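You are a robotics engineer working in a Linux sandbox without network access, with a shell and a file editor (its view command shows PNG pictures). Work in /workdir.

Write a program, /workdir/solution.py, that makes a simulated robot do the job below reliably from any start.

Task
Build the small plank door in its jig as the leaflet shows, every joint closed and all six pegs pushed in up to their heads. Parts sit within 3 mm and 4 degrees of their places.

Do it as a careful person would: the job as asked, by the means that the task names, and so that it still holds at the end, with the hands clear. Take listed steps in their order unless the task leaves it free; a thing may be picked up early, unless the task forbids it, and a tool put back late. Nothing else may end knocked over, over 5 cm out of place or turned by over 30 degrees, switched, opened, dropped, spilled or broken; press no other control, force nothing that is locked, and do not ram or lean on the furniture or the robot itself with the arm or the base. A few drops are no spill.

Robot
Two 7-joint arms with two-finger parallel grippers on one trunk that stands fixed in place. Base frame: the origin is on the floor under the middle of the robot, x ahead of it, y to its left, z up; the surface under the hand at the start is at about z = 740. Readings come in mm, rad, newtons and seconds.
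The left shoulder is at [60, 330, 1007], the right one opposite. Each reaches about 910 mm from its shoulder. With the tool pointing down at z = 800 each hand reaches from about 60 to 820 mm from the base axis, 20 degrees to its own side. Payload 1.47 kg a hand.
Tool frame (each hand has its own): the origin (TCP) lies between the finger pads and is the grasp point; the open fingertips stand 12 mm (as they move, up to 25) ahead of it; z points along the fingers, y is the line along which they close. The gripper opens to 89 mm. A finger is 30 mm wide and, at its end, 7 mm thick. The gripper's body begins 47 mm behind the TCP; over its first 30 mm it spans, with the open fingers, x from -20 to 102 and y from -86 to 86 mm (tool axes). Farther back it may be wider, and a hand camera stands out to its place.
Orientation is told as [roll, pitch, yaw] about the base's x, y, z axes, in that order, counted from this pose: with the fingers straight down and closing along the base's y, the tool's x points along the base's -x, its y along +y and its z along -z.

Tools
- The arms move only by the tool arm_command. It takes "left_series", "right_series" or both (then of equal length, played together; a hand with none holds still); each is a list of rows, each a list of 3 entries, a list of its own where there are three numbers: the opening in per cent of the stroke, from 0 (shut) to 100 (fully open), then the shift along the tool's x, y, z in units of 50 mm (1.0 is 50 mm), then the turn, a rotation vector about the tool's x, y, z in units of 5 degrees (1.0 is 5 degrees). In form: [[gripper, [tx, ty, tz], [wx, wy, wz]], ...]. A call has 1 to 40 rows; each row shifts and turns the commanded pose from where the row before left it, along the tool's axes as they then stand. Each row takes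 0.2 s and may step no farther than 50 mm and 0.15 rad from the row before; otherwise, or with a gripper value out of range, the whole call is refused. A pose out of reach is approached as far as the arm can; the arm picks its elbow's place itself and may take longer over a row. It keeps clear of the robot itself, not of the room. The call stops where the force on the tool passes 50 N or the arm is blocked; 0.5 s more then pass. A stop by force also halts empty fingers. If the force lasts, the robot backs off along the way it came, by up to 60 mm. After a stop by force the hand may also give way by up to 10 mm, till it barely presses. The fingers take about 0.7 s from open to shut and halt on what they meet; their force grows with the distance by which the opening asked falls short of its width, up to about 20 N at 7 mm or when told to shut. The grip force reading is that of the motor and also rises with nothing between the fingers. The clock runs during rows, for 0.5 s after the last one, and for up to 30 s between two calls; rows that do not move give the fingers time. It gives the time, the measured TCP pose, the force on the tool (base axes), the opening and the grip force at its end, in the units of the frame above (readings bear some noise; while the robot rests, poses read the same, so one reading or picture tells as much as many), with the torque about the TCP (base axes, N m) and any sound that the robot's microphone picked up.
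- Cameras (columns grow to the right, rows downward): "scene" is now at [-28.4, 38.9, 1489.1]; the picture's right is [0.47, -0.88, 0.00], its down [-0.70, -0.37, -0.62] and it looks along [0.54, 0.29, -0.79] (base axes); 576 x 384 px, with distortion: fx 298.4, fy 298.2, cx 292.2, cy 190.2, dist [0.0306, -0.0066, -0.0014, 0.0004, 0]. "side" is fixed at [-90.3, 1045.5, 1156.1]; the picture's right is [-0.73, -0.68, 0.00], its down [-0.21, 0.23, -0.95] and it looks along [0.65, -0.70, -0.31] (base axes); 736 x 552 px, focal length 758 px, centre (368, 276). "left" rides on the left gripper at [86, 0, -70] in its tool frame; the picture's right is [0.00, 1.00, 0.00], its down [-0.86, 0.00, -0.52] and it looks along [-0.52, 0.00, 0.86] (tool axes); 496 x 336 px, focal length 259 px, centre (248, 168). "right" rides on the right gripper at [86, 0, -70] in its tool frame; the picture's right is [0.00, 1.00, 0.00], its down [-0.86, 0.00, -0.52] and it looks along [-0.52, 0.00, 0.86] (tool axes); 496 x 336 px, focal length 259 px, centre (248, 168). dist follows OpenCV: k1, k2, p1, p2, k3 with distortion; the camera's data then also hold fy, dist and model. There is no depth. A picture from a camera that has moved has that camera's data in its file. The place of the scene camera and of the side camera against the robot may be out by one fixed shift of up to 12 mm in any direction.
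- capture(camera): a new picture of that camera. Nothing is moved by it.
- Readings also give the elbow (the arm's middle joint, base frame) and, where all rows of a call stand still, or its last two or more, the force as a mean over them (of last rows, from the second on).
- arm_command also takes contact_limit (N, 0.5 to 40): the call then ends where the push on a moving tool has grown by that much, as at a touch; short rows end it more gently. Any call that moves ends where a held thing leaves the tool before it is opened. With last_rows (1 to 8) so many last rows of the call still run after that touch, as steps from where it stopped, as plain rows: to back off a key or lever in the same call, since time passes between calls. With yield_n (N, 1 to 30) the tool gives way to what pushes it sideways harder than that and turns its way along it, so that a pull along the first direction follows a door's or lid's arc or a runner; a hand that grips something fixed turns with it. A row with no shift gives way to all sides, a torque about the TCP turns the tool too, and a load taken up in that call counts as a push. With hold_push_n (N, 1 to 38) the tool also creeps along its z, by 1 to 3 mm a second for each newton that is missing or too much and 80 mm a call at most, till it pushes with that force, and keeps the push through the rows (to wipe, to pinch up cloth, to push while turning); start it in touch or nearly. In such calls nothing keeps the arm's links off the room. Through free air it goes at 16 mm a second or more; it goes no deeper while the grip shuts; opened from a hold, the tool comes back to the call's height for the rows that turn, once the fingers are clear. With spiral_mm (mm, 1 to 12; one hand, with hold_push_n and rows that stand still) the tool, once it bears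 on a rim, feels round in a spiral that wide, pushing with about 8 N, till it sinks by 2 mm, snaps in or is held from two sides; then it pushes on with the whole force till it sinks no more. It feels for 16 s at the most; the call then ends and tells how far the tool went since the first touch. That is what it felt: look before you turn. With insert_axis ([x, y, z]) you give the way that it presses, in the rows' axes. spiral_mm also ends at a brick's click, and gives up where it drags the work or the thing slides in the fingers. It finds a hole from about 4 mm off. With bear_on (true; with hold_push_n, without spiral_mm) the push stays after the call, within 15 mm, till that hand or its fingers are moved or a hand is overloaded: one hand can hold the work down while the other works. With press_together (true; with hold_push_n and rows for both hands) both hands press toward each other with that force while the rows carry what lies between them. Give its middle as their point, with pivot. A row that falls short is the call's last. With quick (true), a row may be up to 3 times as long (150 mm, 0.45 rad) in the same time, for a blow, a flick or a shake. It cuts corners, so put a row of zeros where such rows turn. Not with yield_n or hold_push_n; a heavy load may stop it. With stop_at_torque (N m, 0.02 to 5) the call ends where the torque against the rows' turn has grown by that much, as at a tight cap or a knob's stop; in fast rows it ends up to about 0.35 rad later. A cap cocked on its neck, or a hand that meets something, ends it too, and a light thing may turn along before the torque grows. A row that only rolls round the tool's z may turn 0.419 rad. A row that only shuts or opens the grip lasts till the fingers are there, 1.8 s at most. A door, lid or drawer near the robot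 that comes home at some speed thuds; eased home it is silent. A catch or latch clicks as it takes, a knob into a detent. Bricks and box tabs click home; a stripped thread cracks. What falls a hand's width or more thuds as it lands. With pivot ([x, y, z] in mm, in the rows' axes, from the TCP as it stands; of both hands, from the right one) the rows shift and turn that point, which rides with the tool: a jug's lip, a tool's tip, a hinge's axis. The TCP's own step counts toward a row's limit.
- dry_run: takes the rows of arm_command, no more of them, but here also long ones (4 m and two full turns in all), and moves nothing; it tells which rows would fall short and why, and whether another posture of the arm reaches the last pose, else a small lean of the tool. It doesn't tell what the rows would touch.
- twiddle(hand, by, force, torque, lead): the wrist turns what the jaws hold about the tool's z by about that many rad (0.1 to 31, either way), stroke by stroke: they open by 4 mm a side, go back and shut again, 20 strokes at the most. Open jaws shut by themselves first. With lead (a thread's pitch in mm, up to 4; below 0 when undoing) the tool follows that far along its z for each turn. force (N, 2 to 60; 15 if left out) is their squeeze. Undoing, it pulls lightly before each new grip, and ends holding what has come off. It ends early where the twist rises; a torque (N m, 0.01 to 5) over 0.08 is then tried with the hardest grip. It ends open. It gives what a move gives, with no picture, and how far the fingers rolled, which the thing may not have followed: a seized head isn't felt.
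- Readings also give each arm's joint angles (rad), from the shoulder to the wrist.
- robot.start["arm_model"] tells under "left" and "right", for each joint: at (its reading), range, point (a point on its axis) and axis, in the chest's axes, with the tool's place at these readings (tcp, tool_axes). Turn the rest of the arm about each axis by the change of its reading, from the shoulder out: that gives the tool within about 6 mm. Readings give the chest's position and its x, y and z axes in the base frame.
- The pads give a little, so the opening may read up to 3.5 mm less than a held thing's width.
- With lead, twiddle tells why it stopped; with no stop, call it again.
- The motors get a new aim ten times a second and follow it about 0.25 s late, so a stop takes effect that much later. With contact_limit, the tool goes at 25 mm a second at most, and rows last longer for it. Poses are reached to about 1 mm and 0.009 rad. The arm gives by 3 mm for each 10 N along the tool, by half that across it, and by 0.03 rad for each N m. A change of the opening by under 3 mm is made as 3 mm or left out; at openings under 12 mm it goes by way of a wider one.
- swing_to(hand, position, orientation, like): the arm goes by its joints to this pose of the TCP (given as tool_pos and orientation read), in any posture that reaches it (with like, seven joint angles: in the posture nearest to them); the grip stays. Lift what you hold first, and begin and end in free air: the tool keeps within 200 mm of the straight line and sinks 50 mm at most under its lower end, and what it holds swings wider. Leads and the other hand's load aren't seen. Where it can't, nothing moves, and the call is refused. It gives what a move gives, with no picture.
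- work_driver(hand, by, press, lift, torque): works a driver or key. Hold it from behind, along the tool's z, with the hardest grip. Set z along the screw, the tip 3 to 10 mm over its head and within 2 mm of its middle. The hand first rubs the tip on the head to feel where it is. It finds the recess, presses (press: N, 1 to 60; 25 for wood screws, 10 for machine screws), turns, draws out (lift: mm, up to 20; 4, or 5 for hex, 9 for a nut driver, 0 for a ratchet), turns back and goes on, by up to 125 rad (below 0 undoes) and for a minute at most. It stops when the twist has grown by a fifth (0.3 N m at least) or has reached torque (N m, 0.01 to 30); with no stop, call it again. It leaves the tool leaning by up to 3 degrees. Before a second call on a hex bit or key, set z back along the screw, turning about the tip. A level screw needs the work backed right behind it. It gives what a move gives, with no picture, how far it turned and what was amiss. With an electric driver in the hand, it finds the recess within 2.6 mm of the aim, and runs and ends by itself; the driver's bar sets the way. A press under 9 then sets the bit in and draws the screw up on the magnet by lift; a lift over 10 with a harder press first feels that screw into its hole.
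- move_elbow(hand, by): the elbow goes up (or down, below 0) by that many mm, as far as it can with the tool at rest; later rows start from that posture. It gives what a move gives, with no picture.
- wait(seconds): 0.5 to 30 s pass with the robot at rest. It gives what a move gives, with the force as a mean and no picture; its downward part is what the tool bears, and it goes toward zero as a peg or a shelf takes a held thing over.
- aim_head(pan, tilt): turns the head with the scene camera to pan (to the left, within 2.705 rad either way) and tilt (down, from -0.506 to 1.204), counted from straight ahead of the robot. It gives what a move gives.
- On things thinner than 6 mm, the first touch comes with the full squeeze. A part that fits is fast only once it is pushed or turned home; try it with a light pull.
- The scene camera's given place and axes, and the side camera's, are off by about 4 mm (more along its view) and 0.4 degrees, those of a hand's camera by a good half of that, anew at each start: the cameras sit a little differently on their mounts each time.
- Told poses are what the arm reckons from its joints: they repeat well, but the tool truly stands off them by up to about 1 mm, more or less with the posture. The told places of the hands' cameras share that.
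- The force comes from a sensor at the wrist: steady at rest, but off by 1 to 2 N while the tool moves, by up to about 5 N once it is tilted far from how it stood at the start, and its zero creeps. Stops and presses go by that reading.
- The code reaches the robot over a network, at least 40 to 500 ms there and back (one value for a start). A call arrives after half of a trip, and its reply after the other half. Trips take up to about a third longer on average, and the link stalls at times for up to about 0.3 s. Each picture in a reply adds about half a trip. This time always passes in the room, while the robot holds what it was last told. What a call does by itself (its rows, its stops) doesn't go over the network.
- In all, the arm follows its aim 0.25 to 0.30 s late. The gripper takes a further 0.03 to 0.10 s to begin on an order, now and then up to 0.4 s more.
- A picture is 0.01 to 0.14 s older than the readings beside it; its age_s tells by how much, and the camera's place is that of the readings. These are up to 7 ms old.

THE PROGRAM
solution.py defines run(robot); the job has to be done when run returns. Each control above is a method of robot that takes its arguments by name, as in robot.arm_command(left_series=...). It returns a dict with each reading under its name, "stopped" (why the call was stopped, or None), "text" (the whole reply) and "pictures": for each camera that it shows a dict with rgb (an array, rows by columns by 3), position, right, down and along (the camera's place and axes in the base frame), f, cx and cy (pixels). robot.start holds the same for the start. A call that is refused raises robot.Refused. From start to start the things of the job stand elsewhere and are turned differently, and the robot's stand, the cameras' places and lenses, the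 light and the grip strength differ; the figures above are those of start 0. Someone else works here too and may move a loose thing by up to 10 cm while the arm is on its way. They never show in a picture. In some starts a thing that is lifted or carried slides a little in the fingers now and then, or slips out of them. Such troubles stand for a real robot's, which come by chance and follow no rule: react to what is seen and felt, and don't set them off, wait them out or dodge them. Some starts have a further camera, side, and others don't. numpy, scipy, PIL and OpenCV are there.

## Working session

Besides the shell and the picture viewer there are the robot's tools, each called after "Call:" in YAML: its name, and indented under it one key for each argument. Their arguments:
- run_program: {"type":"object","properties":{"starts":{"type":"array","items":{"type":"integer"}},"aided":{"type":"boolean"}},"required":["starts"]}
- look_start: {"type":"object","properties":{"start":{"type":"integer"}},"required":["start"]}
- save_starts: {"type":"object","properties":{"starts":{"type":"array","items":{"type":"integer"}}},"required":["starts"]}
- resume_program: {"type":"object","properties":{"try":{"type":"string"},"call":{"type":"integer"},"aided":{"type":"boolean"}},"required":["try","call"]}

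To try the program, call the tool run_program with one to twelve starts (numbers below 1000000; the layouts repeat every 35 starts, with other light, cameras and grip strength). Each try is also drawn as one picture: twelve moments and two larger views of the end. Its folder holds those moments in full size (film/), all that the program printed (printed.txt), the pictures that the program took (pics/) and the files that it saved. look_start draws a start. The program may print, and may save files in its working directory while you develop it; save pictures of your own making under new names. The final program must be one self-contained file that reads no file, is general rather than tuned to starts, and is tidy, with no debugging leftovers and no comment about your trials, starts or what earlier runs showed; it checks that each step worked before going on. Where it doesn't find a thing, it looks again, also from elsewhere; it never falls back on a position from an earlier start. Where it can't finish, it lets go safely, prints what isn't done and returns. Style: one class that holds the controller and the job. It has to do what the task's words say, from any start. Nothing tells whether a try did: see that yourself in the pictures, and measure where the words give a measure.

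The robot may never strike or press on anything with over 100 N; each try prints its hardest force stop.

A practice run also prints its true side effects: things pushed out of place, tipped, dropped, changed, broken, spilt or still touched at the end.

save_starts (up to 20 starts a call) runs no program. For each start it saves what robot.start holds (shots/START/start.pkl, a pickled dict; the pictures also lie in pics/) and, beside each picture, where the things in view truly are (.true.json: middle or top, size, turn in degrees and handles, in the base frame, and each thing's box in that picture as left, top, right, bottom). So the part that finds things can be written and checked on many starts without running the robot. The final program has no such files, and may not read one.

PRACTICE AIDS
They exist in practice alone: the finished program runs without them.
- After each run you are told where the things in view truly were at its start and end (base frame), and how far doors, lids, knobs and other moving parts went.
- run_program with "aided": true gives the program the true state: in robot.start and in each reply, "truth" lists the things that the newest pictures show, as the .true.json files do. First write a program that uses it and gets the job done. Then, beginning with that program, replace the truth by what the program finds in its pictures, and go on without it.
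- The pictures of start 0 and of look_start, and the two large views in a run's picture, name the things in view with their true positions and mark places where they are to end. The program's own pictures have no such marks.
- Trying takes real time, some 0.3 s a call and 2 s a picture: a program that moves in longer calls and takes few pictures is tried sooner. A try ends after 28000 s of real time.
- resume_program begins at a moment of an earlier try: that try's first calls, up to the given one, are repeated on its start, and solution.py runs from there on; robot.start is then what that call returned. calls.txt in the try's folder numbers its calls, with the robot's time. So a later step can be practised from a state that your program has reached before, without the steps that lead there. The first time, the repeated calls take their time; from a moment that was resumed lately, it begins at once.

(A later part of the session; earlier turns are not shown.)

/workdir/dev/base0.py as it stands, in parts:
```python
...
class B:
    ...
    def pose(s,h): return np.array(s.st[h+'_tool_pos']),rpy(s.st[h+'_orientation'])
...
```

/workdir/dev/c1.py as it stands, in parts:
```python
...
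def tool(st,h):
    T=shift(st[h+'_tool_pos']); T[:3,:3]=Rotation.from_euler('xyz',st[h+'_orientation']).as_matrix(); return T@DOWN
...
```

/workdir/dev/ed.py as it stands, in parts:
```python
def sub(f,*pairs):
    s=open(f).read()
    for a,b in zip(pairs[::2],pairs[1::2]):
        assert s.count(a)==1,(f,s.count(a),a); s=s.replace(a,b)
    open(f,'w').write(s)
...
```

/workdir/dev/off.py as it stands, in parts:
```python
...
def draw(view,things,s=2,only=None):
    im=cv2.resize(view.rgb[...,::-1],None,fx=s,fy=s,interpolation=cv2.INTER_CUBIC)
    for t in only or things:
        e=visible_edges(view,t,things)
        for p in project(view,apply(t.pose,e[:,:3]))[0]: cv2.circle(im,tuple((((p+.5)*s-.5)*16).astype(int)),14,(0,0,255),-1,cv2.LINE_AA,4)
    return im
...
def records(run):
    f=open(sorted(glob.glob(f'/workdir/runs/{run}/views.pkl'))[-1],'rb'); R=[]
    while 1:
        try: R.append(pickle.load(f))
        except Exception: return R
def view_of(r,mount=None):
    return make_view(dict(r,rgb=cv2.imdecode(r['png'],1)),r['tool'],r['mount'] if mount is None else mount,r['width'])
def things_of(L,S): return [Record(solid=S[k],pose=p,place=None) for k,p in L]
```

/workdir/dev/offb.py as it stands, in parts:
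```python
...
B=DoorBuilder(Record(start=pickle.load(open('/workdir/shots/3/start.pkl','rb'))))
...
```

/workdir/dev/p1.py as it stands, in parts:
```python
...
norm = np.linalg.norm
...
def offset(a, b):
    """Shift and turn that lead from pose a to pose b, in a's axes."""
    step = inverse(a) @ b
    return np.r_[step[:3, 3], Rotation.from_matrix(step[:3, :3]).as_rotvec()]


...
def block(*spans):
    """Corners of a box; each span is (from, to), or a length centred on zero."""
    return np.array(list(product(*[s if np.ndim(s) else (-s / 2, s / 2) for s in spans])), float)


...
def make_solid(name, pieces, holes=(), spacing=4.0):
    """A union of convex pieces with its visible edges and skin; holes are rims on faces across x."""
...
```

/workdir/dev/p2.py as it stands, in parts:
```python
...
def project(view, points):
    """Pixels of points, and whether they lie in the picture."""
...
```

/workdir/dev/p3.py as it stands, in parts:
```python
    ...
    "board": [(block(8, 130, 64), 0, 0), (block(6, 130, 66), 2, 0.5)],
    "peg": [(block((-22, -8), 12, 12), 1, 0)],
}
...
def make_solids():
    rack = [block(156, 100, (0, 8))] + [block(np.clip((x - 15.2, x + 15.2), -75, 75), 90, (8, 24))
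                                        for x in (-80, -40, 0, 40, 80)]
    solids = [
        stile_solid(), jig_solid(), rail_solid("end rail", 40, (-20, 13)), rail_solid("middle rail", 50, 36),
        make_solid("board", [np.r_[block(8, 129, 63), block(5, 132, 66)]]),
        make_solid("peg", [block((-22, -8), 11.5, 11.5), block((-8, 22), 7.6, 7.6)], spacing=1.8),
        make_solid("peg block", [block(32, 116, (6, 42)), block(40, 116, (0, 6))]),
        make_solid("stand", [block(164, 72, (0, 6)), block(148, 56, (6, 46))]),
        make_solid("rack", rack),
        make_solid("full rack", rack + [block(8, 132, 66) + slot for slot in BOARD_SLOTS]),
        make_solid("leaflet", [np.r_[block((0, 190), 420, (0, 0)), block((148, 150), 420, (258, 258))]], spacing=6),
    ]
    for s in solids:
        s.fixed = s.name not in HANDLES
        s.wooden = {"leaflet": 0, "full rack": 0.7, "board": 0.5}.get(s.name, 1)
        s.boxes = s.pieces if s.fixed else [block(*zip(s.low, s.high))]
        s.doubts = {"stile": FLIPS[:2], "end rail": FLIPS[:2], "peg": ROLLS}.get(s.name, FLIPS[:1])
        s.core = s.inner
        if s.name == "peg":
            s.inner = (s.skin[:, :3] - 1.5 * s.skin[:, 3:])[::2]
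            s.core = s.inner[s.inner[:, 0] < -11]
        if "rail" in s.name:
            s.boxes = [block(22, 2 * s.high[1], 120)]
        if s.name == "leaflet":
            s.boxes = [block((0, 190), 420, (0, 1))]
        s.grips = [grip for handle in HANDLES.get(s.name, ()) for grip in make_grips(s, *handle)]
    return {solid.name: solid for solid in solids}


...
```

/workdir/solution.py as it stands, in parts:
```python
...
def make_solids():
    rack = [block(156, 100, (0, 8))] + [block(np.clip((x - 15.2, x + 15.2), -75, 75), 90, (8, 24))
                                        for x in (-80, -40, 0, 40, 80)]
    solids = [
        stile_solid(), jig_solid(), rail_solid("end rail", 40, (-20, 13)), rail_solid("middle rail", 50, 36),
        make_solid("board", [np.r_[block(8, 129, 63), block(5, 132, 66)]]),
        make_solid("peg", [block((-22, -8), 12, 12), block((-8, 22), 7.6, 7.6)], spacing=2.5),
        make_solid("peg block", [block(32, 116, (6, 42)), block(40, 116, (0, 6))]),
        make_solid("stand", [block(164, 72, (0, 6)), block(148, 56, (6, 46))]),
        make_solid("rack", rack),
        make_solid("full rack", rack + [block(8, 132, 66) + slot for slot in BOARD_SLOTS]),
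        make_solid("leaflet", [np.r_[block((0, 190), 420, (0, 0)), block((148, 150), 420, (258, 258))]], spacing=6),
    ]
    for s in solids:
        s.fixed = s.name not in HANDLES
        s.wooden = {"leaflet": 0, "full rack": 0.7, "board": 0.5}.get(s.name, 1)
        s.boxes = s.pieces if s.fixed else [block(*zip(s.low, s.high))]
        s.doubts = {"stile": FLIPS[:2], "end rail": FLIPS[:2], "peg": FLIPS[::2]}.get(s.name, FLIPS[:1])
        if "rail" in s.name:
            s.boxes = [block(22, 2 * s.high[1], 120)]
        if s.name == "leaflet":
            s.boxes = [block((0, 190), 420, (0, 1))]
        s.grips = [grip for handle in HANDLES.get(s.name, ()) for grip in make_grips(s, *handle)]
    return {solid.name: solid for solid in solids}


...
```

```bash
cd /workdir; sed -n 431,850p dev/p4.py
```

```text
        """Every hold on the part that is in reach both where it lies and at one of the places, best first."""
        arm, pose, families, rows = self.hand.arm, pick_pose(part), [], [np.empty((0, 3))]
        ends = [(place, flip, self.goal(place) @ flip) for place in places for flip in place.flips]
        for grip in part.solid.grips:
            holds = np.tile(grip.tool, (len(grip.origins), 1, 1))
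            holds[:, :3, 3] = grip.origins
            picks = pose @ holds
            if not len(picks) or picks[0, 2, 2] > -0.2:
                continue
            heights = picks[:, 2, 3] - picks[0, 2, 3] - hand_extent(picks[0], grip.width, -Z) - self.table
            usable, takes = (heights > 1.5) & (stretch(arm, picks) < REACH), {}
            for place, flip, goal in ends:
                homes = goal @ holds
                if homes[0, 2, 2] > 0.05 or homes[0, :3, 2] @ place.axis < -0.05:
                    continue
                cameras, length = homes @ MOUNT, np.abs(place.axis @ goal[:3, :3]) @ part.solid.high
                sights = unit(goal[:3, 3] + place.axis * length - cameras[:, :3, 3])
                blindness = np.maximum(0.85 - sights @ cameras[0, :3, 2], 0) + abs(np.arccos(sights @ place.axis) - 0.5)
                costs = (grip.faults + picks[0, 2, 2] + homes[0, 2, 2] + place.price + 2 * blindness * bool(place.anchors)
                         + self.random.uniform(0, max(part.tries - 1, 0)))
                index = np.flatnonzero(usable & (stretch(arm, homes) < REACH))
                rows.append(np.c_[costs[index], np.full(len(index), len(families)), index])
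                families.append(Record(place=place, flip=flip, goal=goal, holds=holds, takes=takes, width=grip.width, tries=0))
        rows = np.vstack(rows)
        for cost, f, i in rows[rows[:, 0].argsort()]:
            family = families[int(f)]
            hold = family.holds[int(i)]
            take = family.takes.setdefault(i, Record(pose=pose @ hold, hold=hold, width=family.width, room=None))
            if family.tries < 1 and take.room != 0:
                yield Record(part=part, take=take, place=family.place, flip=family.flip, home=family.goal @ hold,
                             cost=cost, family=family, short=None, ease=None)

    def check_take(self, take, solid, cloud):
        """Finds the opening for this hold, and the room that the hand has on its way down to it."""
        take.room = 0
        if hand_room(take.hold, take.width + 5, solid.cloud, 3) > 2:
            own = apply(take.pose @ inverse(take.hold), solid.cloud)
            for gap in (7, 3.5):
                room = self.clearance(take.pose, take.width + 2 * gap, cloud, most=gap)
                if room > max(take.room + 0.5, 0.8) and all(
                        hand_room(shift(0, 0, up) @ take.pose, take.width + 2 * gap, points, 1) > 0.8
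                        for up in (12, 28, 50) for points in (own, cloud)):
                    take.room, take.opening = room, take.width + 2 * gap
                if take.room > 3:
                    break

    def check_home(self, plan, cloud):
        """Finds how far short of the place the hand has to let go; gives the room it has till there."""
        place = plan.place

        def room(level):
            return self.clearance(shift(-level * place.axis) @ plan.home, plan.take.opening, cloud, most=5)

        levels = np.arange(0, place.slide + 1, 4)
        plan.short = levels[bisect_left(levels[:-1], 4, key=room)]
        if room(plan.short) < (4 if place.slide else 1):
            return 0
        return min(room(level) for level in np.arange(plan.short, place.depth + 30, 25))

    def check_path(self, plan):
        """Finds the whole path of a plan; gives the ease with which the arm can follow it."""
        take, place, cloud, best = plan.take, plan.place, self.obstacles(plan.part), 0
        plan.above = shift(0, 0, 60) @ take.pose
        plan.out = [shift(step) @ take.pose for step in self.way_out(plan.part)]
        before, load = shift(-place.axis * (place.depth + 30)) @ plan.home, (plan.part.solid, inverse(take.hold))
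        for long_way in (False, True):
            if best < 0.5 and (carry := self.route(plan.out[1], before, take.width, cloud, load, long_way)):
                path = [*between(plan.above, take.pose), *between(take.pose, plan.out[0]), *between(*plan.out), *carry,
                        *between(before, shift(-place.axis * plan.short) @ plan.home)]
                for ease, _ in self.postures(plan.above, path, take.opening, cloud)[1][:1]:
                    if ease * (1 - 0.3 * long_way) > best:
                        best, plan.path = ease * (1 - 0.3 * long_way), path
        return best

    def plan(self, part, places):
        """The best way for the active hand to take the part to one of the places, if there is any."""
        options = self.options(part, places if self.way_out(part) else [])
        near_part = self.obstacles(part, part.pose[:3, 3], 200 + part.solid.high.max())
        near_place = {id(place): self.obstacles(part, place.pose[:3, 3], 300) for place in places}
        queue, effort = [(plan.cost, id(plan), plan) for plan in islice(options, 1)], 0
        while queue:
            plan = heappop(queue)[2]
            if plan.ease:
                return plan
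            if effort > 60:
                continue
            if plan.short is None:
                for fresh in islice(options, 1):
                    heappush(queue, (fresh.cost, id(fresh), fresh))
                if plan.take.room is None:
                    self.check_take(plan.take, part.solid, near_part)
                room = plan.take.room and self.check_home(plan, near_place[id(plan.place)])
                extra = room >= 1 and 3 / min(room, 4) + 3 / min(plan.take.room, 4) - 1.49 + plan.short / 30
                effort += 0.002
            elif plan.family.tries < 1:
                plan.ease = self.check_path(plan)
                plan.family.tries += 1 if plan.ease else 0.5
                extra = plan.ease and 0.01 + 2 * (1 - plan.ease) ** 3
                effort += 1
            else:
                continue
            if extra:
                plan.cost += extra
                heappush(queue, (plan.cost - 0.3 - 0.3 * bool(plan.ease), id(plan), plan))
        return None

    def way_out(self, part):
        """Shifts, one after another, that take the part clear of its neighbours; none if something lies on it."""
        others = [t for t in self.things if t is not part]
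        skin = apply(part.pose, part.solid.inner)
        length = part.pose[:3, np.argmax(part.solid.high)]
        for first in (0 * Z, -38 * length, 38 * length):
            if first[2] > -5 and all((depth_among(others, skin + first + Z * up) > 0).mean() < 0.015
                                     for up in (0, 8, 20, 40, 60)):
                return [first, first + Z * next(up for up in range(75, 999, 25)
                                                if depth_among(others, skin + first + Z * up).max() < -12)]
        return None

    def blockers(self, place):
        """The loose parts that lie in the way to a place."""
        way = np.vstack([apply(shift(-place.axis * level) @ place.pose, self.solids[place.kind].cloud)
                         for level in np.arange(0, place.depth + 40, 15)])
        return [t for t in self.loose() if depth_among([t], way).max() > -3]

    def spots(self, part, flips):
        """Free places where the part can be put down, to be taken anew; the cheapest leave it ready for the door."""
        solid, others, spots = part.solid, [t for t in self.things if t is not part], []

        def resting(base, spin):
            return base @ shift(-Z * apply(spin, solid.cloud)[:, 2].min()) @ spin

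        if solid.name == "board":
            for rack, (x, y, _), on_end in product(self.all_of("rack"), BOARD_SLOTS, (0, 1)):
                pose = resting(rack.pose @ shift(x, y, 8), turn(X * np.pi / 2 * on_end))
                if all(norm((t.pose - pose)[:3, 3] * (1, 0.2, 0.2 + (t is part))) > 20 for t in self.loose()):
                    spots.append(make_place(pose, FLIPS, (16,), price=x / 40 + 8 * on_end - 16))
        if solid.name == "stile":
            for base, yaw, roll in product(self.all_of("stand") + self.all_of("peg block"), (0, -0.7, 0.7), (-0.3, 0.3)):
                pose = resting(base.pose @ shift(Z * base.solid.high[2]) @ turn(Z * yaw), turn(Y * roll))
                if base.solid.name == "stand" or not yaw:
                    spots.append(make_place(pose, flips, price=10))
        flat, cloud = turn(Y * np.pi / 2 * (solid.name not in ("stile", "peg"))), self.obstacles(part)[::4]
        free = []
        for x, y, yaw in product(range(-190, 120, 50), range(-160, 560, 50), np.radians(np.arange(0, 180, 30))):
            base = self.jig.pose @ shift(x, y, 0) @ turn(Z * yaw)
            room = -depth_in(solid, apply(inverse(base @ flat), cloud * (X + Y) + Z * self.table)).max()
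            if room > 20 and apply(base @ flat, solid.cloud)[:, 0].min() > self.jig.pose[0, 3] - 235:
                out = (base[:3, 3] - self.hands[0].arm.points[0]) * (X + Y)
                askew = 1 - abs(unit(out) @ (base @ flat)[:3, np.argmax(solid.high)])
                far = norm(base[:3, 3] - self.hand.arm.points[0]) > 740
                free.append((abs(norm(out) - 500) / 100 + 40 / min(room, 60) + askew * ("rail" in solid.name) + 3 * far, base))
        for price, base in sorted(free, key=lambda f: f[0])[:30:3]:
            spots.append(make_place(resting(base, flat), flips, price=price))
            if solid.name == "stile":
                spots.append(make_place(resting(base, turn(Y * 0.6)), FLIPS, price=price + 18))
        return [s for s in spots if overlap(Record(solid=solid, pose=s.pose), others) < 0.01]

    # ------------------------------------------------------------ handling

    def take(self, plan):
        """Picks the part up as planned."""
        hand, part, take = self.hand, plan.part, plan.take
        part.tries += 1
        if not any(self.travel(plan.above, plan.path, width) for width in (max(take.opening, 70), take.opening)):
            raise RuntimeError("there is no way to the " + part.solid.name)
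        for height in (60, 0):
            if not self.track(part, [self.snap()], FINE * (0.5 if part.solid.name == "peg" else 1)):
                raise RuntimeError(f"the {part.solid.name} isn't where it was")
            if height:
                self.open_to(take.opening)
                if not self.feel(pick_pose(part) @ take.hold, 8):
                    raise RuntimeError("the fingers met something beside the " + part.solid.name)
        miss = offset(pick_pose(part) @ take.hold, hand.pose)
        self.open_to(0)
        if not -5 < hand.width - take.width < 4:
            self.open_to(take.opening)
            raise RuntimeError(f"the fingers didn't get the {part.solid.name}")
        self.held, self.errand, self.grip = part, plan, inverse(nudge(take.hold, miss * (1, 0, 1, 0, 1, 0)))
        start = hand.aim
        for step in self.way_out_of(plan):
            if not self.feel(shift(step) @ start, 25):
                raise RuntimeError(f"the {part.solid.name} didn't come free")

    @staticmethod
    def way_out_of(plan):
        return [step for pose in plan.out if norm(step := (pose - plan.take.pose)[:3, 3]) > 0]

    def check_grip(self):
        """Looks how the held part sits in the fingers; gives the view."""
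        view, across = self.snap(), np.abs(self.grip[1, :3]) > 0.7
        spread = np.r_[np.where(across, 0.3, 1 if self.held.solid.name == "peg" else 2), np.where(across, 0.03, 0.004)]
        edge_on = self.hand.width < 10
        if not edge_on and not self.track(self.held, [view], spread, scatter=3.5):
            raise RuntimeError(f"the {self.held.solid.name} isn't in the fingers as it should be")
        self.grip = inverse(self.hand.pose) @ self.held.pose
        return view

    def deliver(self, plan):
        """Takes the held part to its place, feels it in and lets go."""
        hand, part, place, aside = self.hand, plan.part, plan.place, np.zeros(3)
        sideways = np.array([np.cross(self.jig.pose[:3, 1], place.axis), self.jig.pose[:3, 1]])

        def at(level):
            return shift(aside - place.axis * level) @ self.goal(place) @ plan.flip @ inverse(self.grip)

        def level_now():
            return (self.goal(place)[:3, 3] - part.pose[:3, 3]) @ place.axis

        self.check_grip()
        if not self.travel(at(place.depth + 30), between(at(place.depth + 30), at(plan.short))):
            raise RuntimeError(f"there is no way to the place of the {part.solid.name}")
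        self.check_grip()
        self.feel(at(place.depth + 6), 5)
        for gate, end in zip(place.gates, [*np.add(place.gates[1:], 6), plan.short + 4]):
            for probe in aside + PROBES @ sideways:
                if level_now() < gate + 3:
                    self.feel(shift(place.axis * (level_now() - gate - 6)) @ hand.aim, 25)
                view, aside = self.check_grip(), probe
                for other, _ in place.anchors:
                    self.track(other.part, [view], FINE, least=60)
                self.follow(between(hand.aim, at(gate + 4)))
                entered = self.feel(at(gate - 7), 5, 1) or level_now() < gate - 4
                if entered and part.solid.name == "stile":
                    self.check_grip()
                    entered = self.misfit(part, place)[1] < gate - 3
                LOG("  probe", gate, probe, entered, "level %.1f" % level_now())
                if entered and (self.feel(at(end), place.force, 2.5) or level_now() < end + 5):
                    break
            else:
                raise RuntimeError(f"the {part.solid.name} doesn't enter its place")
        self.feel(at(plan.short or -14), place.force, 1)
        LOG("  home level %.1f short %d" % (level_now(), plan.short))
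        if level_now() < -2 and place.axis[2] > -0.5:
            self.follow(between(hand.aim, at(-1.5), step=1))
        self.let_go(plan.take.opening, -place.axis * (place.depth - plan.short + 35))
        part.pose = self.goal(place) @ plan.flip

    def let_go(self, opening, retreat):
        """Opens the fingers and draws them off the part."""
        hand, self.held = self.hand, None
        self.open_to(opening)
        if abs(unit(retreat) @ hand.aim[:3, 1]) > 0.3:
            retreat = -60 * hand.aim[:3, 2]
        self.feel(shift(retreat) @ hand.aim, 15)
        self.rise()

    def put_back(self):
        """Lays the held part down where it was taken or, with no way there, where the hand is."""
        plan, part = self.errand, self.held
        if plan.place.axis[2] > -0.5:
            self.feel(shift(-40 * plan.place.axis) @ self.hand.aim, 25)
        self.rise()
        any(self.travel(shift(Z * up) @ plan.out[1]) for up in (0, 60))
        height = -hand_extent(self.hand.aim, plan.take.opening, -Z) - self.table
        self.feel(shift(Z * (2 - height)) @ self.hand.aim, 4, 2.5)
        self.let_go(plan.take.opening, 50 * Z)
        for other, _ in plan.place.anchors if part.tries > 1 else ():
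            self.secure(other.part, other)

    def recover(self):
        """After a setback: gets the hand empty and clear."""
        for _ in range(3):
            with suppress(RuntimeError, self.robot.Refused):
                return self.put_back() if self.held else self.rise()
        if self.held:
            self.let_go(self.errand.take.opening, 50 * Z)

    def inspect(self, part, place):
        """Looks at a part in the door and at those that it joins."""
        slant, height = (0.6, 0.8 if place.kind == "end rail" else 0.4), 170 + 0.4 * part.solid.high.max()
        views = [view for s in SIDES for view in self.look(part.pose[:3, 3], np.multiply(slant, (1, s)), height)]
        for other, _ in place.anchors:
            self.track(other.part, views, 2 * FINE, least=60)
        outward, peg = -place.axis @ part.pose[:3, :3], place.kind == "peg"
        doubts = [shift(outward * level) @ roll for level in np.arange(0, place.depth, 5)
                  for roll in (ROLLS if peg else ROLLS[:1])]
        part.pose = self.goal(place) @ self.misfit(part, place)[2]
        if not self.track(part, views, 1.5 * IN_HOLE if peg else 3 * FINE, doubts):
            self.forget(part)
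            raise RuntimeError(f"the {part.solid.name} isn't in its place")
        self.check_groove(part, views)
        LOG("  inspect", part.solid.name, offset(self.goal(place), part.pose @ self.misfit(part, place)[2]) * (1, 1, 1, 57, 57, 57), np.array(self.misfit(part, place)[:2]))

    def press(self, part, place):
        """Pushes a part home with the tips of the shut fingers; gives how far short they stopped."""
        hand, goal = self.hand, self.goal(place)
        _, gap, flip = self.misfit(part, place)
        raised = np.clip((part.pose @ flip)[2, 1] * 50, -0.7, 0.7) * part.solid.high[1] * (place.kind == "stile")
        spot = apply(goal, Y * raised) - place.axis * (np.abs(place.axis @ goal[:3, :3]) @ part.solid.high)
        cloud, tips = self.obstacles(part, spot), block(30, 14, (0, fingertip(0)))
        poses = [self.jig.pose @ tool_pose((0, 0, 0), np.radians(a))
                 for a in product((0, -15, 15), (0, -20, -35, -50), (-90, 90, 0, 180))]
        for pose in sorted(poses, key=lambda p: round(-p[:3, 2] @ place.axis + abs(p[:3, 1] @ place.axis), 2)):
            corners = apply(pose, tips)
            pose = shift(spot - corners[corners @ place.axis > (corners @ place.axis).max() - 1].mean(0)) @ pose
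            near, far = (shift(-place.axis * (gap + d)) @ pose for d in (6, 35))
            if stretch(hand.arm, pose) < REACH and self.clearance(pose, 0, cloud) > 2 and (
                    self.travel(far, between(far, pose), 0)):
                self.feel(near, 8)
                self.feel(shift(place.axis * 14) @ pose, place.force * (1 + gap / (gap + 3)), 1)
                short = (pose[:3, 3] - hand.pose[:3, 3]) @ place.axis
                LOG("  pressed", short)
                self.follow(between(hand.aim, near, step=1.5) + between(near, far, step=10))
                self.rise()
                return short
        return gap

    def secure(self, part, place):
        """Checks that the part is home, pressing it if not, and only then counts it as built in."""
        part.place = place.part = None
        felt = np.inf
        for slack in (1.5, 2.2, 2.8):
            self.inspect(part, place)
            beside, gap, flip = self.misfit(part, place)
            if beside > 7:
                break
            if gap < slack + 2 * (place.kind == "board") or felt < 1.5 and gap < 5:
                part.place, place.part, place.flip = place, part, flip
                return
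            felt = self.press(part, place)
        raise RuntimeError(f"the {part.solid.name} doesn't sit right")

    def carry(self, part, places):
        """Takes the part to one of the places, if there is a way; gives that place."""
        plan = self.plan(part, places)
        LOG("PLAN", DESC(plan) if plan else ("none", part.solid.name, part.pose[:3, 3], len(places)))
        if plan:
            self.take(plan)
            self.deliver(plan)
        return plan and plan.place

    def set_aside(self, part, flips=FLIPS):
        """Moves a part to a better spot, with whichever hand can; tells whether one could."""
        spots, (left, right) = self.spots(part, flips), self.hands
        if self.carry(part, spots):
            return True
        self.hand = right
        possible = self.plan(part, spots)
        self.hand = left
        if possible:
            self.switch_to(right)
            if right.mount is MOUNT:
                views = self.circle(self.all_of("rack")[0].pose[:3, 3] - 60 * X, 300)
                right.mount = calibrate(right.mount, views, [t for t in self.things if t.solid.wooden], False)
                LOG("right mount", offset(MOUNT, right.mount) * (1, 1, 1, 1e3, 1e3, 1e3))
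            self.examine(part)
        return possible and self.carry(part, spots)

    def candidates(self, places):
        """The loose parts for these places: far rails before the door bars the way, and a stile the right way up."""
        parts = [t for t in self.loose() if t.solid.name in [place.kind for place in places]]
        if places[0].kind == "stile":
            return sorted(parts, key=lambda t: -t.pose[2, 2] * places[0].flips[0][2, 2])[:1]
        return sorted(parts, key=lambda t: (t.tries // 3, t.pose[0, 3] * (-1 if "rail" in t.solid.name else 1)))

    def advance(self, places):
        """Fills one of the places, or makes that easier by moving a part."""
        self.search(places)
        parts, blockers = self.candidates(places), [self.blockers(place) for place in places]
        for part, place in product(parts, places):
            if place.kind == part.solid.name and max(self.misfit(part, place)[:2]) < 4 and not part.tries:
                part.tries += 1
                return self.secure(part, place)
        for part in parts:
            free = [p for p, b in zip(places, blockers) if p.kind == part.solid.name and all(t is part for t in b)]
            if free and self.way_out(part):
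                self.examine(part)
                if place := self.carry(part, free):
                    return self.secure(part, place)
                if self.set_aside(part, free[0].flips if part.solid.name == "stile" else FLIPS):
                    return None
        stuck = sum(blockers, []) or parts
        nearness = [(depth_among(stuck, apply(t.pose, t.solid.cloud)).max(), t) for t in self.loose()]
        for depth, part in sorted(nearness, key=lambda n: 30 * n[1].tries - n[0]):
            if depth > -60:
                self.examine(part)
                if self.set_aside(part):
                    return None
        raise RuntimeError("no part can be taken")

    def open_places(self):
        """The empty places of the first step that has any."""
        return next(filter(None, ([place for place in step if not place.part] for step in self.steps)), [])

    def proceed(self):
        """Does the next piece of work; tells whether the door is then finished and checked."""
        self.switch_to(self.hands[0])
        if not self.steps:
            self.survey()
        elif self.open_places():
            self.advance(self.open_places())
        else:
            for place in self.steps[-2] + self.steps[-1]:
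                self.secure(place.part, place)
            return True
        return False

    def build(self):
        RESUME(self)
        patience, most, trouble = 2, -1, None
        while patience:
            CHECKPOINT(self)
            try:
                if self.proceed():
                    break
            except (RuntimeError, self.robot.Refused) as error:
                LOG("SETBACK", error)
                trouble = error
                self.recover()
            built = sum(bool(place.part) for step in self.steps for place in step) if self.steps else -1
            patience, most = (PATIENCE, built) if built > most else (patience - 1, most)
        with suppress(RuntimeError, self.robot.Refused):
            self.park()
        if not patience:
            missing = [place.kind for step in self.steps for place in step if not place.part]
            print(f"Not done: {', '.join(missing) or 'the door'} ({trouble})")
```

```bash
cd /workdir/dev; cat dbg.py r2.py offb.py off.py ed.py show.py; echo ------; cat t11.py; echo -----; cat t8.py; echo -----; cat t10.py; echo ----; cat t4.py
```

```text
import pickle, time, os, json, traceback
np.set_printoptions(suppress=True, linewidth=200, precision=2)
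T0 = time.time()
CONF = json.load(open("/workdir/dev/conf.json"))
CALLS = [0]
def LOG(*a):
    with open("log.txt", "a") as f: print("%5.0f" % (time.time() - T0), *[x[:90] if isinstance(x, str) and x.startswith("the ") else x for x in a], file=f)
    if time.time() - T0 > CONF["limit"]:
        raise SystemExit("watchdog")
NV = [0]
def KEEP(self, picture):
    h = self.hand
    with open("views.pkl", "ab") as f:
        pickle.dump(dict(png=cv2.imencode(".png", picture["rgb"])[1], f=picture["f"], cx=picture["cx"], cy=picture["cy"], tool=h.pose, mount=h.mount, width=h.width, hand=h.name,
                         things=[(t.solid.name, t.pose.copy()) for t in self.things]), f)
    LOG("   view", NV[0]); NV[0] += 1
def FORCE(hand, reply): hand.force, hand.torque = np.array(reply[hand.name + "_wrist_force"]), np.array(reply[hand.name + "_wrist_torque"])
def SAVE(self, name):
    pickle.dump([(t.solid.name, t.pose) for t in self.things], open(name, "wb"))
class PICK(pickle.Pickler):
    def persistent_id(self, o): return o.name if isinstance(o, Record) and hasattr(o, "pieces") else None
def CHECKPOINT(self):
    with open("state_%d.pkl" % CALLS[0], "wb") as f: PICK(f).dump({k: v for k, v in vars(self).items() if k not in ("robot", "solids", "views")})
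    LOG("CHECKPOINT", CALLS[0], "view", NV[0])
def UNPICK(self, path):
    u = pickle.Unpickler.__new__(type("U", (pickle.Unpickler,), dict(persistent_load=lambda s, n: self.solids[n]))); u.__init__(open(path, "rb"))
    vars(self).update(u.load())
def RESUME(self):
    if not CONF.get("resume"): return False
    run, call = CONF["resume"]
    UNPICK(self, "/workdir/runs/%s/state_%d.pkl" % (run, call)); CALLS[0] = call
    self.read(self.robot.start)
    return True
class PROXY:
    def __init__(self, robot):
        self.r, self.Refused, self.start = robot, robot.Refused, dict(robot.start)
        if "arm_model" not in self.start: self.start["arm_model"] = pickle.load(open("/workdir/shots/3/start.pkl", "rb"))["arm_model"]
    def __getattr__(self, name):
        def call(**k):
            CALLS[0] += 1
            if CALLS[0] > 2500 or time.time() - T0 > CONF["limit"]: raise SystemExit("watchdog")
            r = getattr(self.r, name)(**k)
            odd = [l for l in r["text"].splitlines() if not l.startswith(("left_", "right_", "time", "chest", "head pan", "left joints allow", "right joints allow"))]
            if odd and name != "capture" and CONF.get("text"): LOG("   text", " | ".join(odd)[:300])
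            if r.get("sound"): LOG("  SOUND", r["sound"])
            return r
        return call
def DESC(p): return '%s at %s -> %s cost %.1f ease %.2f w %g/%g pick %s home %s short %d grip %s n%d'%(p.part.solid.name,p.part.pose[:3,3].round(),p.place.pose[:3,3].round(),p.cost,p.ease,p.take.width,p.take.opening,np.degrees(tool_angles(p.take.pose)).round(),np.degrees(tool_angles(p.home)).round(),p.short,(p.home[:3,3]-p.place.pose[:3,3]).round(),len(p.path))




def run(robot):
    try:
        DoorBuilder(PROXY(robot)).build()
        LOG("cpu", time.process_time(), "calls", CALLS[0])
    except BaseException:
        open("log.txt", "a").write(traceback.format_exc())
from off import *
for f in ('dbg','p4'): exec(compile(open(f'/workdir/dev/{f}.py').read(),f'/workdir/dev/{f}.py','exec'))
def LOG(*a): print(*a)
import off; off.LOG=LOG
B=DoorBuilder(Record(start=pickle.load(open('/workdir/shots/3/start.pkl','rb'))))
def setup(f):
    B.things=things_of(pickle.load(open(f,'rb')),B.solids); B.hand=B.hands[0]
    for t in B.things:
        t.tries=0
        if t.solid.fixed and t.pose[0,0]<0: t.pose=t.pose@FLIPS[3]
    B.unpack()
def desc(p): return 'None' if p is None else DESC(p)
import os; os.environ['OPENBLAS_NUM_THREADS']='1'
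import sys,glob,json; sys.path.insert(0,'/workdir'); from mont import mont
for f in('p1','p3','p3b','p2','p2b','c1'): exec(compile(open(f'/workdir/dev/{f}.py').read(),f'/workdir/dev/{f}.py','exec'))
np.set_printoptions(suppress=True,linewidth=200,precision=2)
def load(s):
    L=pickle.load(open(sorted(glob.glob(f'/workdir/runs/*_start{s}/survey.pkl'))[-1],'rb'))
    V=[]
    for p,st in L:
        right,along=unit(np.array(p['right'])),unit(np.array(p['along'])); down=unit(np.cross(along,right))
        cam=frame(np.cross(down,along),down,along,p['position'])
        V.append(make_view(p,tool(st,'left'),MOUNT,st['left_grip_width'])); V[-1].told=cam
    return V
def draw(view,things,s=2,only=None):
    im=cv2.resize(view.rgb[...,::-1],None,fx=s,fy=s,interpolation=cv2.INTER_CUBIC)
    for t in only or things:
        e=visible_edges(view,t,things)
        for p in project(view,apply(t.pose,e[:,:3]))[0]: cv2.circle(im,tuple((((p+.5)*s-.5)*16).astype(int)),14,(0,0,255),-1,cv2.LINE_AA,4)
    return im
def top(lines,things=()):
    im=np.zeros((520,900,3),np.uint8); f=lambda p:(int((920-p[1])*.72*16),int((980-p[0])*.72*16))
    for t in things:
        for p in apply(t.pose,t.solid.edges[:,:3]): cv2.circle(im,f(p),12,(255,255,255),-1,cv2.LINE_AA,4)
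    for l in lines:
        c=cv2.applyColorMap(np.uint8([[np.clip((l[:,2].mean()-725)*2,0,255)]]),cv2.COLORMAP_TURBO)[0,0].tolist()
        cv2.line(im,f(l[0]),f(l[1]),c,1,cv2.LINE_AA,4)
    return im
def records(run):
    f=open(sorted(glob.glob(f'/workdir/runs/{run}/views.pkl'))[-1],'rb'); R=[]
    while 1:
        try: R.append(pickle.load(f))
        except Exception: return R
def view_of(r,mount=None):
    return make_view(dict(r,rgb=cv2.imdecode(r['png'],1)),r['tool'],r['mount'] if mount is None else mount,r['width'])
def things_of(L,S): return [Record(solid=S[k],pose=p,place=None) for k,p in L]
def sub(f,*pairs):
    s=open(f).read()
    for a,b in zip(pairs[::2],pairs[1::2]):
        assert s.count(a)==1,(f,s.count(a),a); s=s.replace(a,b)
    open(f,'w').write(s)
def cut(f,a,b,new):
    s=open(f).read(); i=s.index(a); j=s.index(b,i+1) if b else len(s)
    open(f,'w').write(s[:i]+new+s[j:])
from off import *
# show.py run cols scale idx...   (things as known at the next view; 'f' prefix: final things)
S=make_solids(); R=records(sys.argv[1]); ims=[]; lab=[]
for a in sys.argv[4:]:
    i=int(a.lstrip('fn')); 
    if i>=len(R): continue
    T=pickle.load(open(sorted(glob.glob(f'/workdir/runs/{sys.argv[1]}/things.pkl'))[-1],'rb')) if a[0]=='f' else [] if a[0]=='n' else R[i].get('after',R[i]['things'])
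    ims.append(draw(view_of(R[i]),things_of(T,S),max(1,float(sys.argv[3])))); lab.append(i)
mont(ims,int(sys.argv[2]),'/workdir/view/a.png',min(1,float(sys.argv[3])),lab)
------
from offb import *
for run,pairs in (('012_start5',((38,39),(45,46),(47,48),(54,55))),('012_start28',((37,38),(44,45),(55,56)))):
    R=records(run)
    for a,b in pairs:
        T=things_of(R[b+1]['things'],B.solids); V=[view_of(R[a]),view_of(R[b])]
        for t in T:
            if t.solid.name=='end rail' and all(project(v,t.pose[:3,3])[1] for v in V): print(run,a,t.pose[:3,3],end=''); groove_contrast(t,V,T)
R=records('013_start5')
for idx in ((9,10),(11,),(14,),(15,),(16,),(17,),(18,),(19,20)):
    B.things=things_of(R[idx[0]]['things'],B.solids); V=[view_of(R[i]) for i in idx]; print(idx)
    for t in B.all_of('peg'):
        if project(V[0],t.pose[:3,3])[1]: B.track(t,V,IN_HOLE if depth_among([x for x in B.things if x is not t],t.pose[None,:3,3])>0 else np.array((5,.5,5,.008,.08,.008)),ROLLS)
-----
from offb import *
for s in sys.argv[1:]:
    setup(sorted(glob.glob(f'../runs/*_start{s}/things.pkl'))[-1]); print('==',s)
    for step in B.leaflet():
        for _ in step:
            t=time.time(); todo=[p for p in step if not p.part]
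            parts=[x for x in B.things if not x.place and x.solid.name in [p.kind for p in todo] and B.way_out(x)]
            parts.sort(key=lambda x:x.pose[0,3]*(-1 if 'rail' in x.solid.name else 1))
            for x in parts:
                p=B.plan(x,[p for p in todo if p.kind==x.solid.name]); print(desc(p),'%.1f'%(time.time()-t))
                if p: break
            if not p: x=parts[0]; pl=[q for q in todo if q.kind==x.solid.name][0]; p=Record(part=x,place=pl,flip=pl.flips[0])
            p.part.pose=p.place.pose@p.flip; p.part.place=p.place; p.place.part=p.part; p.place.flip=p.flip
-----
from offb import *
def why(plan):
    cloud=B.obstacles(plan.part); arm=B.hand.arm
    a,e,way=B.posture_for(plan.above,plan.path,plan.take.opening,cloud); a=a[None]; T=[]
    tree=cKDTree(cloud[cloud[:,2]>B.table+60])
    for pose in [B.hub(plan.above),*way,*plan.path]:
        s=arm_follow(arm,a,pose,3); a=s.angles; el,wr=s.points[:,3],s.points[:,5]
        fa=wr+(el-wr)*np.linspace(0,.8,5)[:,None,None]
        T.append(np.r_[(2-s.miss)/1.5,(2.65-a[:,3])/.2,(np.minimum(a-arm.limits[0],arm.limits[1]-a).min(1)-.08)/.3,(np.linalg.svd(s.jacobian,compute_uv=False)[:,-1]-.04)/.1,(norm(el[:,:2],axis=1)-225)/40,(el[:,2]-B.table-150)/80,(tree.query(fa)[0].min(0)-68)/25,(wr[:,2]-B.table-98)/25,a[0]])
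    T=np.array(T); print(' miss j4 lim sv elxy elz fore wrz',T[:,:8].min(0),T[:,:8].argmin(0),len(way),T[T[:,:8].min(1).argmin(),8:])
for st,kind,step in ((320,'stile',4),(349,'peg',5),(349,'peg',6)):
    UNPICK(B,'../runs/013_start5/state_%d.pkl'%st)
    for part in [t for t in B.all_of(kind) if not t.place][::2]:
        t=time.time(); p=B.plan(part,B.steps[step]); print(desc(p),'%.1f'%(time.time()-t))
        if p: why(p)
----
from off import *
S=make_solids()
def detect(V):
    T=[]; M=MOUNT; t0=time.time()
    for ks in (('jig','stand','peg block','peg block'),('jig','stand','full rack','peg block','peg block','leaflet','stile','stile','middle rail','end rail','end rail')):
        L=space_lines(V,732,920); T=[]
        for k in ks:
            sc,p=find(S[k],L if k!='leaflet' else L[(L-T[0].pose[:3,3]>(60,-300,-99)).all((1,2))],V,T,740)
            if p is not None: T.append(Record(solid=S[k],pose=p))
        M=calibrate(M,V,[t for t in T if t.solid.wooden])
    print('  ',' | '.join('%s %.2f %d %d %.1f'%(t.solid.name[:5],support(t,V,T),*t.pose[:3,3]+[.5,.5,0]) for t in T),'%.0fs'%(time.time()-t0))
    return T
if __name__=='__main__':
    for s in sys.argv[1:]: print(s); detect([view_of(r) for r in records(s)[:20]])
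```

```bash
cd /workdir/dev; python3 - <<'E'
from ed import *
sub('p3.py','make_solid("peg", [block((-22, -8), 12, 12)','make_solid("peg", [block((-22, -8), 11.5, 11.5)','"peg": [(block((-22, -8), 12, 12), 1, 0)]','"peg": [(block((-22, -8), 12, 12), 1, 0)]')
E
echo '{"limit": 2700}' > conf.json; time python3 t11.py
```

```text
012_start5 38 [633.15 698.42 754.03]  groove [0.07 0.17]
012_start5 45 [571.14 175.13 870.02]  groove [0.07 0.07]
012_start5 47 [314.52 596.15 751.09]  groove [0.03 0.52]
012_start5 54 [572.34 504.83 870.32]  groove [0.07 0.07]
012_start28 37 [602.98 788.11 751.64]  groove [0.07 0.17]
012_start28 44 [571.94 174.98 870.47]  groove [0.07 0.07]
012_start28 55 [362.18 627.68 751.06]  groove [0.04 0.07]
(9, 10)
  track peg 132 [0.7  0.69 0.56] [420.   -17.79 767.76] [  0.08   0.38  -0.08 -11.73   0.    -0.02]
  track peg 103 [0.67 0.57 0.66] [420.29  19.88 766.35] [ 0.74  0.33  0.08 16.23 -0.01 -0.02]
  track peg 132 [0.69 0.67 0.63] [420.39  59.19 766.39] [ 0.76  0.09  0.05 -3.94  0.   -0.  ]
(11,)
  track peg 66 [0.61 0.59 0.57] [420.69 -17.24 766.81] [ 0.34 -0.09  0.01 -1.72  0.    0.01]
  track peg 51 [0.65 0.62 0.61] [421.12  20.82 766.63] [ 0.8  -0.11  0.   -2.12 -0.    0.01]
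  track peg 63 [0.65 0.46 0.63] [421.22  59.25 767.34] [ 0.92  0.11  0.02  0.2   0.01 -0.01]
(14,)
  track peg 66 [0.6  0.47 0.41] [420.74 -17.4  766.87] [ 0.39 -0.24  0.06 -2.57  0.01  0.02]
  track peg 51 [0.63 0.59 0.45] [420.68  20.68 767.37] [ 0.41 -0.14  0.02 -0.44  0.    0.01]
  track peg 51 [0.66 0.64 0.49] [420.42  58.71 768.13] [ 0.23  0.14  0.01  0.72  0.01 -0.01]
(15,)
  track peg 66 [0.58 0.49 0.43] [421.19 -17.47 766.98] [ 0.84 -0.32  0.17 -2.83  0.03  0.03]
  track peg 20 [0.49 0.45 0.35] [421.23  20.71 767.41] [ 0.96 -0.12  0.04 -8.29  0.    0.01]
  track peg 51 [0.66 0.61 0.68] [421.46  59.02 768.24] [ 1.24  0.28  0.06  3.53  0.02 -0.02]
(16,)
  track peg 66 [0.57 0.5  0.41] [421.09 -17.31 766.85] [ 0.74 -0.15  0.04 -1.88  0.01  0.01]
  track peg 51 [0.6  0.6  0.59] [420.64  20.74 767.36] [ 0.37 -0.08  0.01 -1.93  0.    0.01]
  track peg 36 [0.28 0.33 0.33 0.52] [385.24  58.23 839.48] [ 2.03  0.67 -0.73  0.47  6.36  0.53]
(17,)
  track peg 36 [0.5  0.33 0.34] [507.79 175.14 786.97] [ 1.04 -0.    1.06  0.    2.65 -0.  ]
(18,)
  track peg 36 [0.34 0.27 0.29 0.42] [533.16 174.94 781.8 ] [ 1.96 -0.03 -3.56 -1.09  0.2  -0.12]
(19, 20)
  track peg 132 [0.66 0.51 0.56] [567.   175.15 786.35] [-0.29 -0.55 -1.13  0.01 -2.8   0.11]
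real	0m7.392s
user	0m6.930s
sys	0m0.257s
```

View /workdir/start0/pics/000_scene.png

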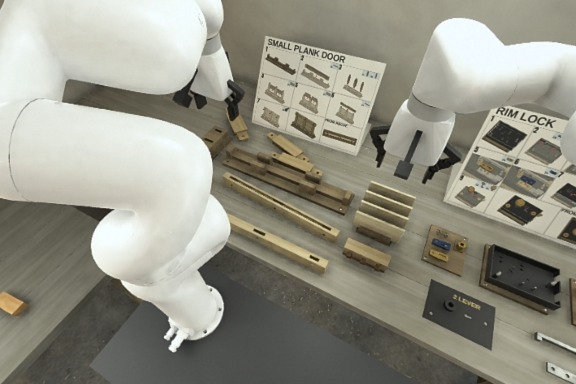

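```bash
cd /workdir/dev; cat > t13.py <<'E'
from offb import *
R=records('013_start5'); ims=[]
for i in (15,16,17,18):
    T=things_of(R[i]['things'],B.solids); v=view_of(R[i])
    t=min((t for t in T if t.solid.name=='peg'),key=lambda t:norm(t.pose[:3,3]-v.tool[:3,3]))
    c=project(v,t.pose[:3,3])[0].astype(int); print(c,offset(v.tool,t.pose))
    for only in ([t],None):
        im=draw(v,T,4,[t]) if only else cv2.resize(v.rgb[...,::-1],None,fx=4,fy=4,interpolation=cv2.INTER_CUBIC)
        ims.append(im[4*(c[1]-55):4*(c[1]+55),4*(c[0]-45):4*(c[0]+45)])
cv2.imwrite('../view/a.png',np.vstack([np.hstack(ims[0::2]),np.hstack(ims[1::2])]))
E
python3 t13.py; grep -v "   move\|   view\|   swing\|   text\|unseen" ../runs/013_start5/log.txt | tail -22
```

```text
[251 250] [-29.48   0.07  24.95  -0.04  -2.78  -0.28]
[250 250] [-29.58   0.    24.85  -0.    -2.79   0.  ]
[250 250] [-29.58  -0.    24.85  -0.    -2.79   0.  ]
[250 250] [-29.58  -0.    24.85  -0.    -2.79   0.  ]
  581   track peg 96 [0.52 0.44 0.37 0.5 ] [420.36 -17.16 766.79] [ 0.43  1.01 -1.05 -2.45 -0.79  0.01]
  582   track peg 75 [0.46 0.38 0.52 0.41] [420.32  20.94 766.61] [ 0.77  1.13  0.82 27.21 -0.93 -1.03]
  582   track peg 96 [0.53 0.42 0.25 0.58] [420.3   59.12 767.29] [ 0.68 -0.03  0.94 -5.31 -2.44  0.82]
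  583 PLAN peg at [420.  21. 767.] -> [569. 175. 787.] cost 1.8 ease 0.46 w 12/26 pick [ -0. -21.  -1.] home [ -0. -20.  -0.] short 0 grip [-37.   1.  15.] n20
  587   track peg 37 [0.35 0.39] [421.23  21.45 766.75] [ 0.91  0.51  0.14 -0.14  0.65  0.9 ]
  587 SETBACK the peg isn't where it was
  587 CHECKPOINT 355 view 12
  600   track peg 94 [0.55 0.43 0.43] [420.27  20.82 767.34] [-0.03 -0.14  0.72 -2.84 -0.93  0.71]
  600   track peg 92 [0.53 0.45 0.36 0.54] [420.19  58.57 768.13] [-0.08 -0.67  0.75 -2.82 -0.6   0.56]
  607 PLAN peg at [420.  59. 768.] -> [569. 175. 787.] cost 3.5 ease 0.04 w 12/26 pick [  1. -23.   2.] home [ -0. -20.  -0.] short 0 grip [-37.   1.  15.] n19
  611   track peg 37 [0.52] [420.22  58.7  768.16] [ 0.04  0.13  0.06 -0.01  0.01 -0.02]
  614   track peg 37 [0.48] [420.28  58.8  768.29] [ 0.07  0.07  0.14 -0.    0.04 -0.02]
  629   probe 30 [0. 0.] True level 24.7
  635   home level -0.3 short 0
  647   track stile 138 [0.66] [572.06 339.12 790.33] [ 0.75 -1.51  0.15  0.37  0.12  0.66]
  647   track peg 98 [0.44 0.34 0.23 0.22 0.23 0.15 0.19 0.2  0.5 ] [566.67 174.68 785.59] [-0.62 -1.01 -1.89 -1.27 -1.57  0.49]
  647   inspect [-3.26  0.61 -0.98 -1.27 -1.57  0.49]
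  661   pressed -0.1524599253619565
  679   track stile 115 [0.66] [571.91 338.9  790.13] [-0.15 -0.22 -0.2  -0.14  0.12  0.04]
  680   track peg 98 [0.35 0.16 0.13 0.18 0.14 0.14 0.13 0.18 0.41] [569.58 174.28 786.47] [ 2.93 -0.45  0.79  1.89 -0.81  0.67]
  680 SETBACK the peg isn't in its place
  680 cpu 41.70060533 calls 398
```

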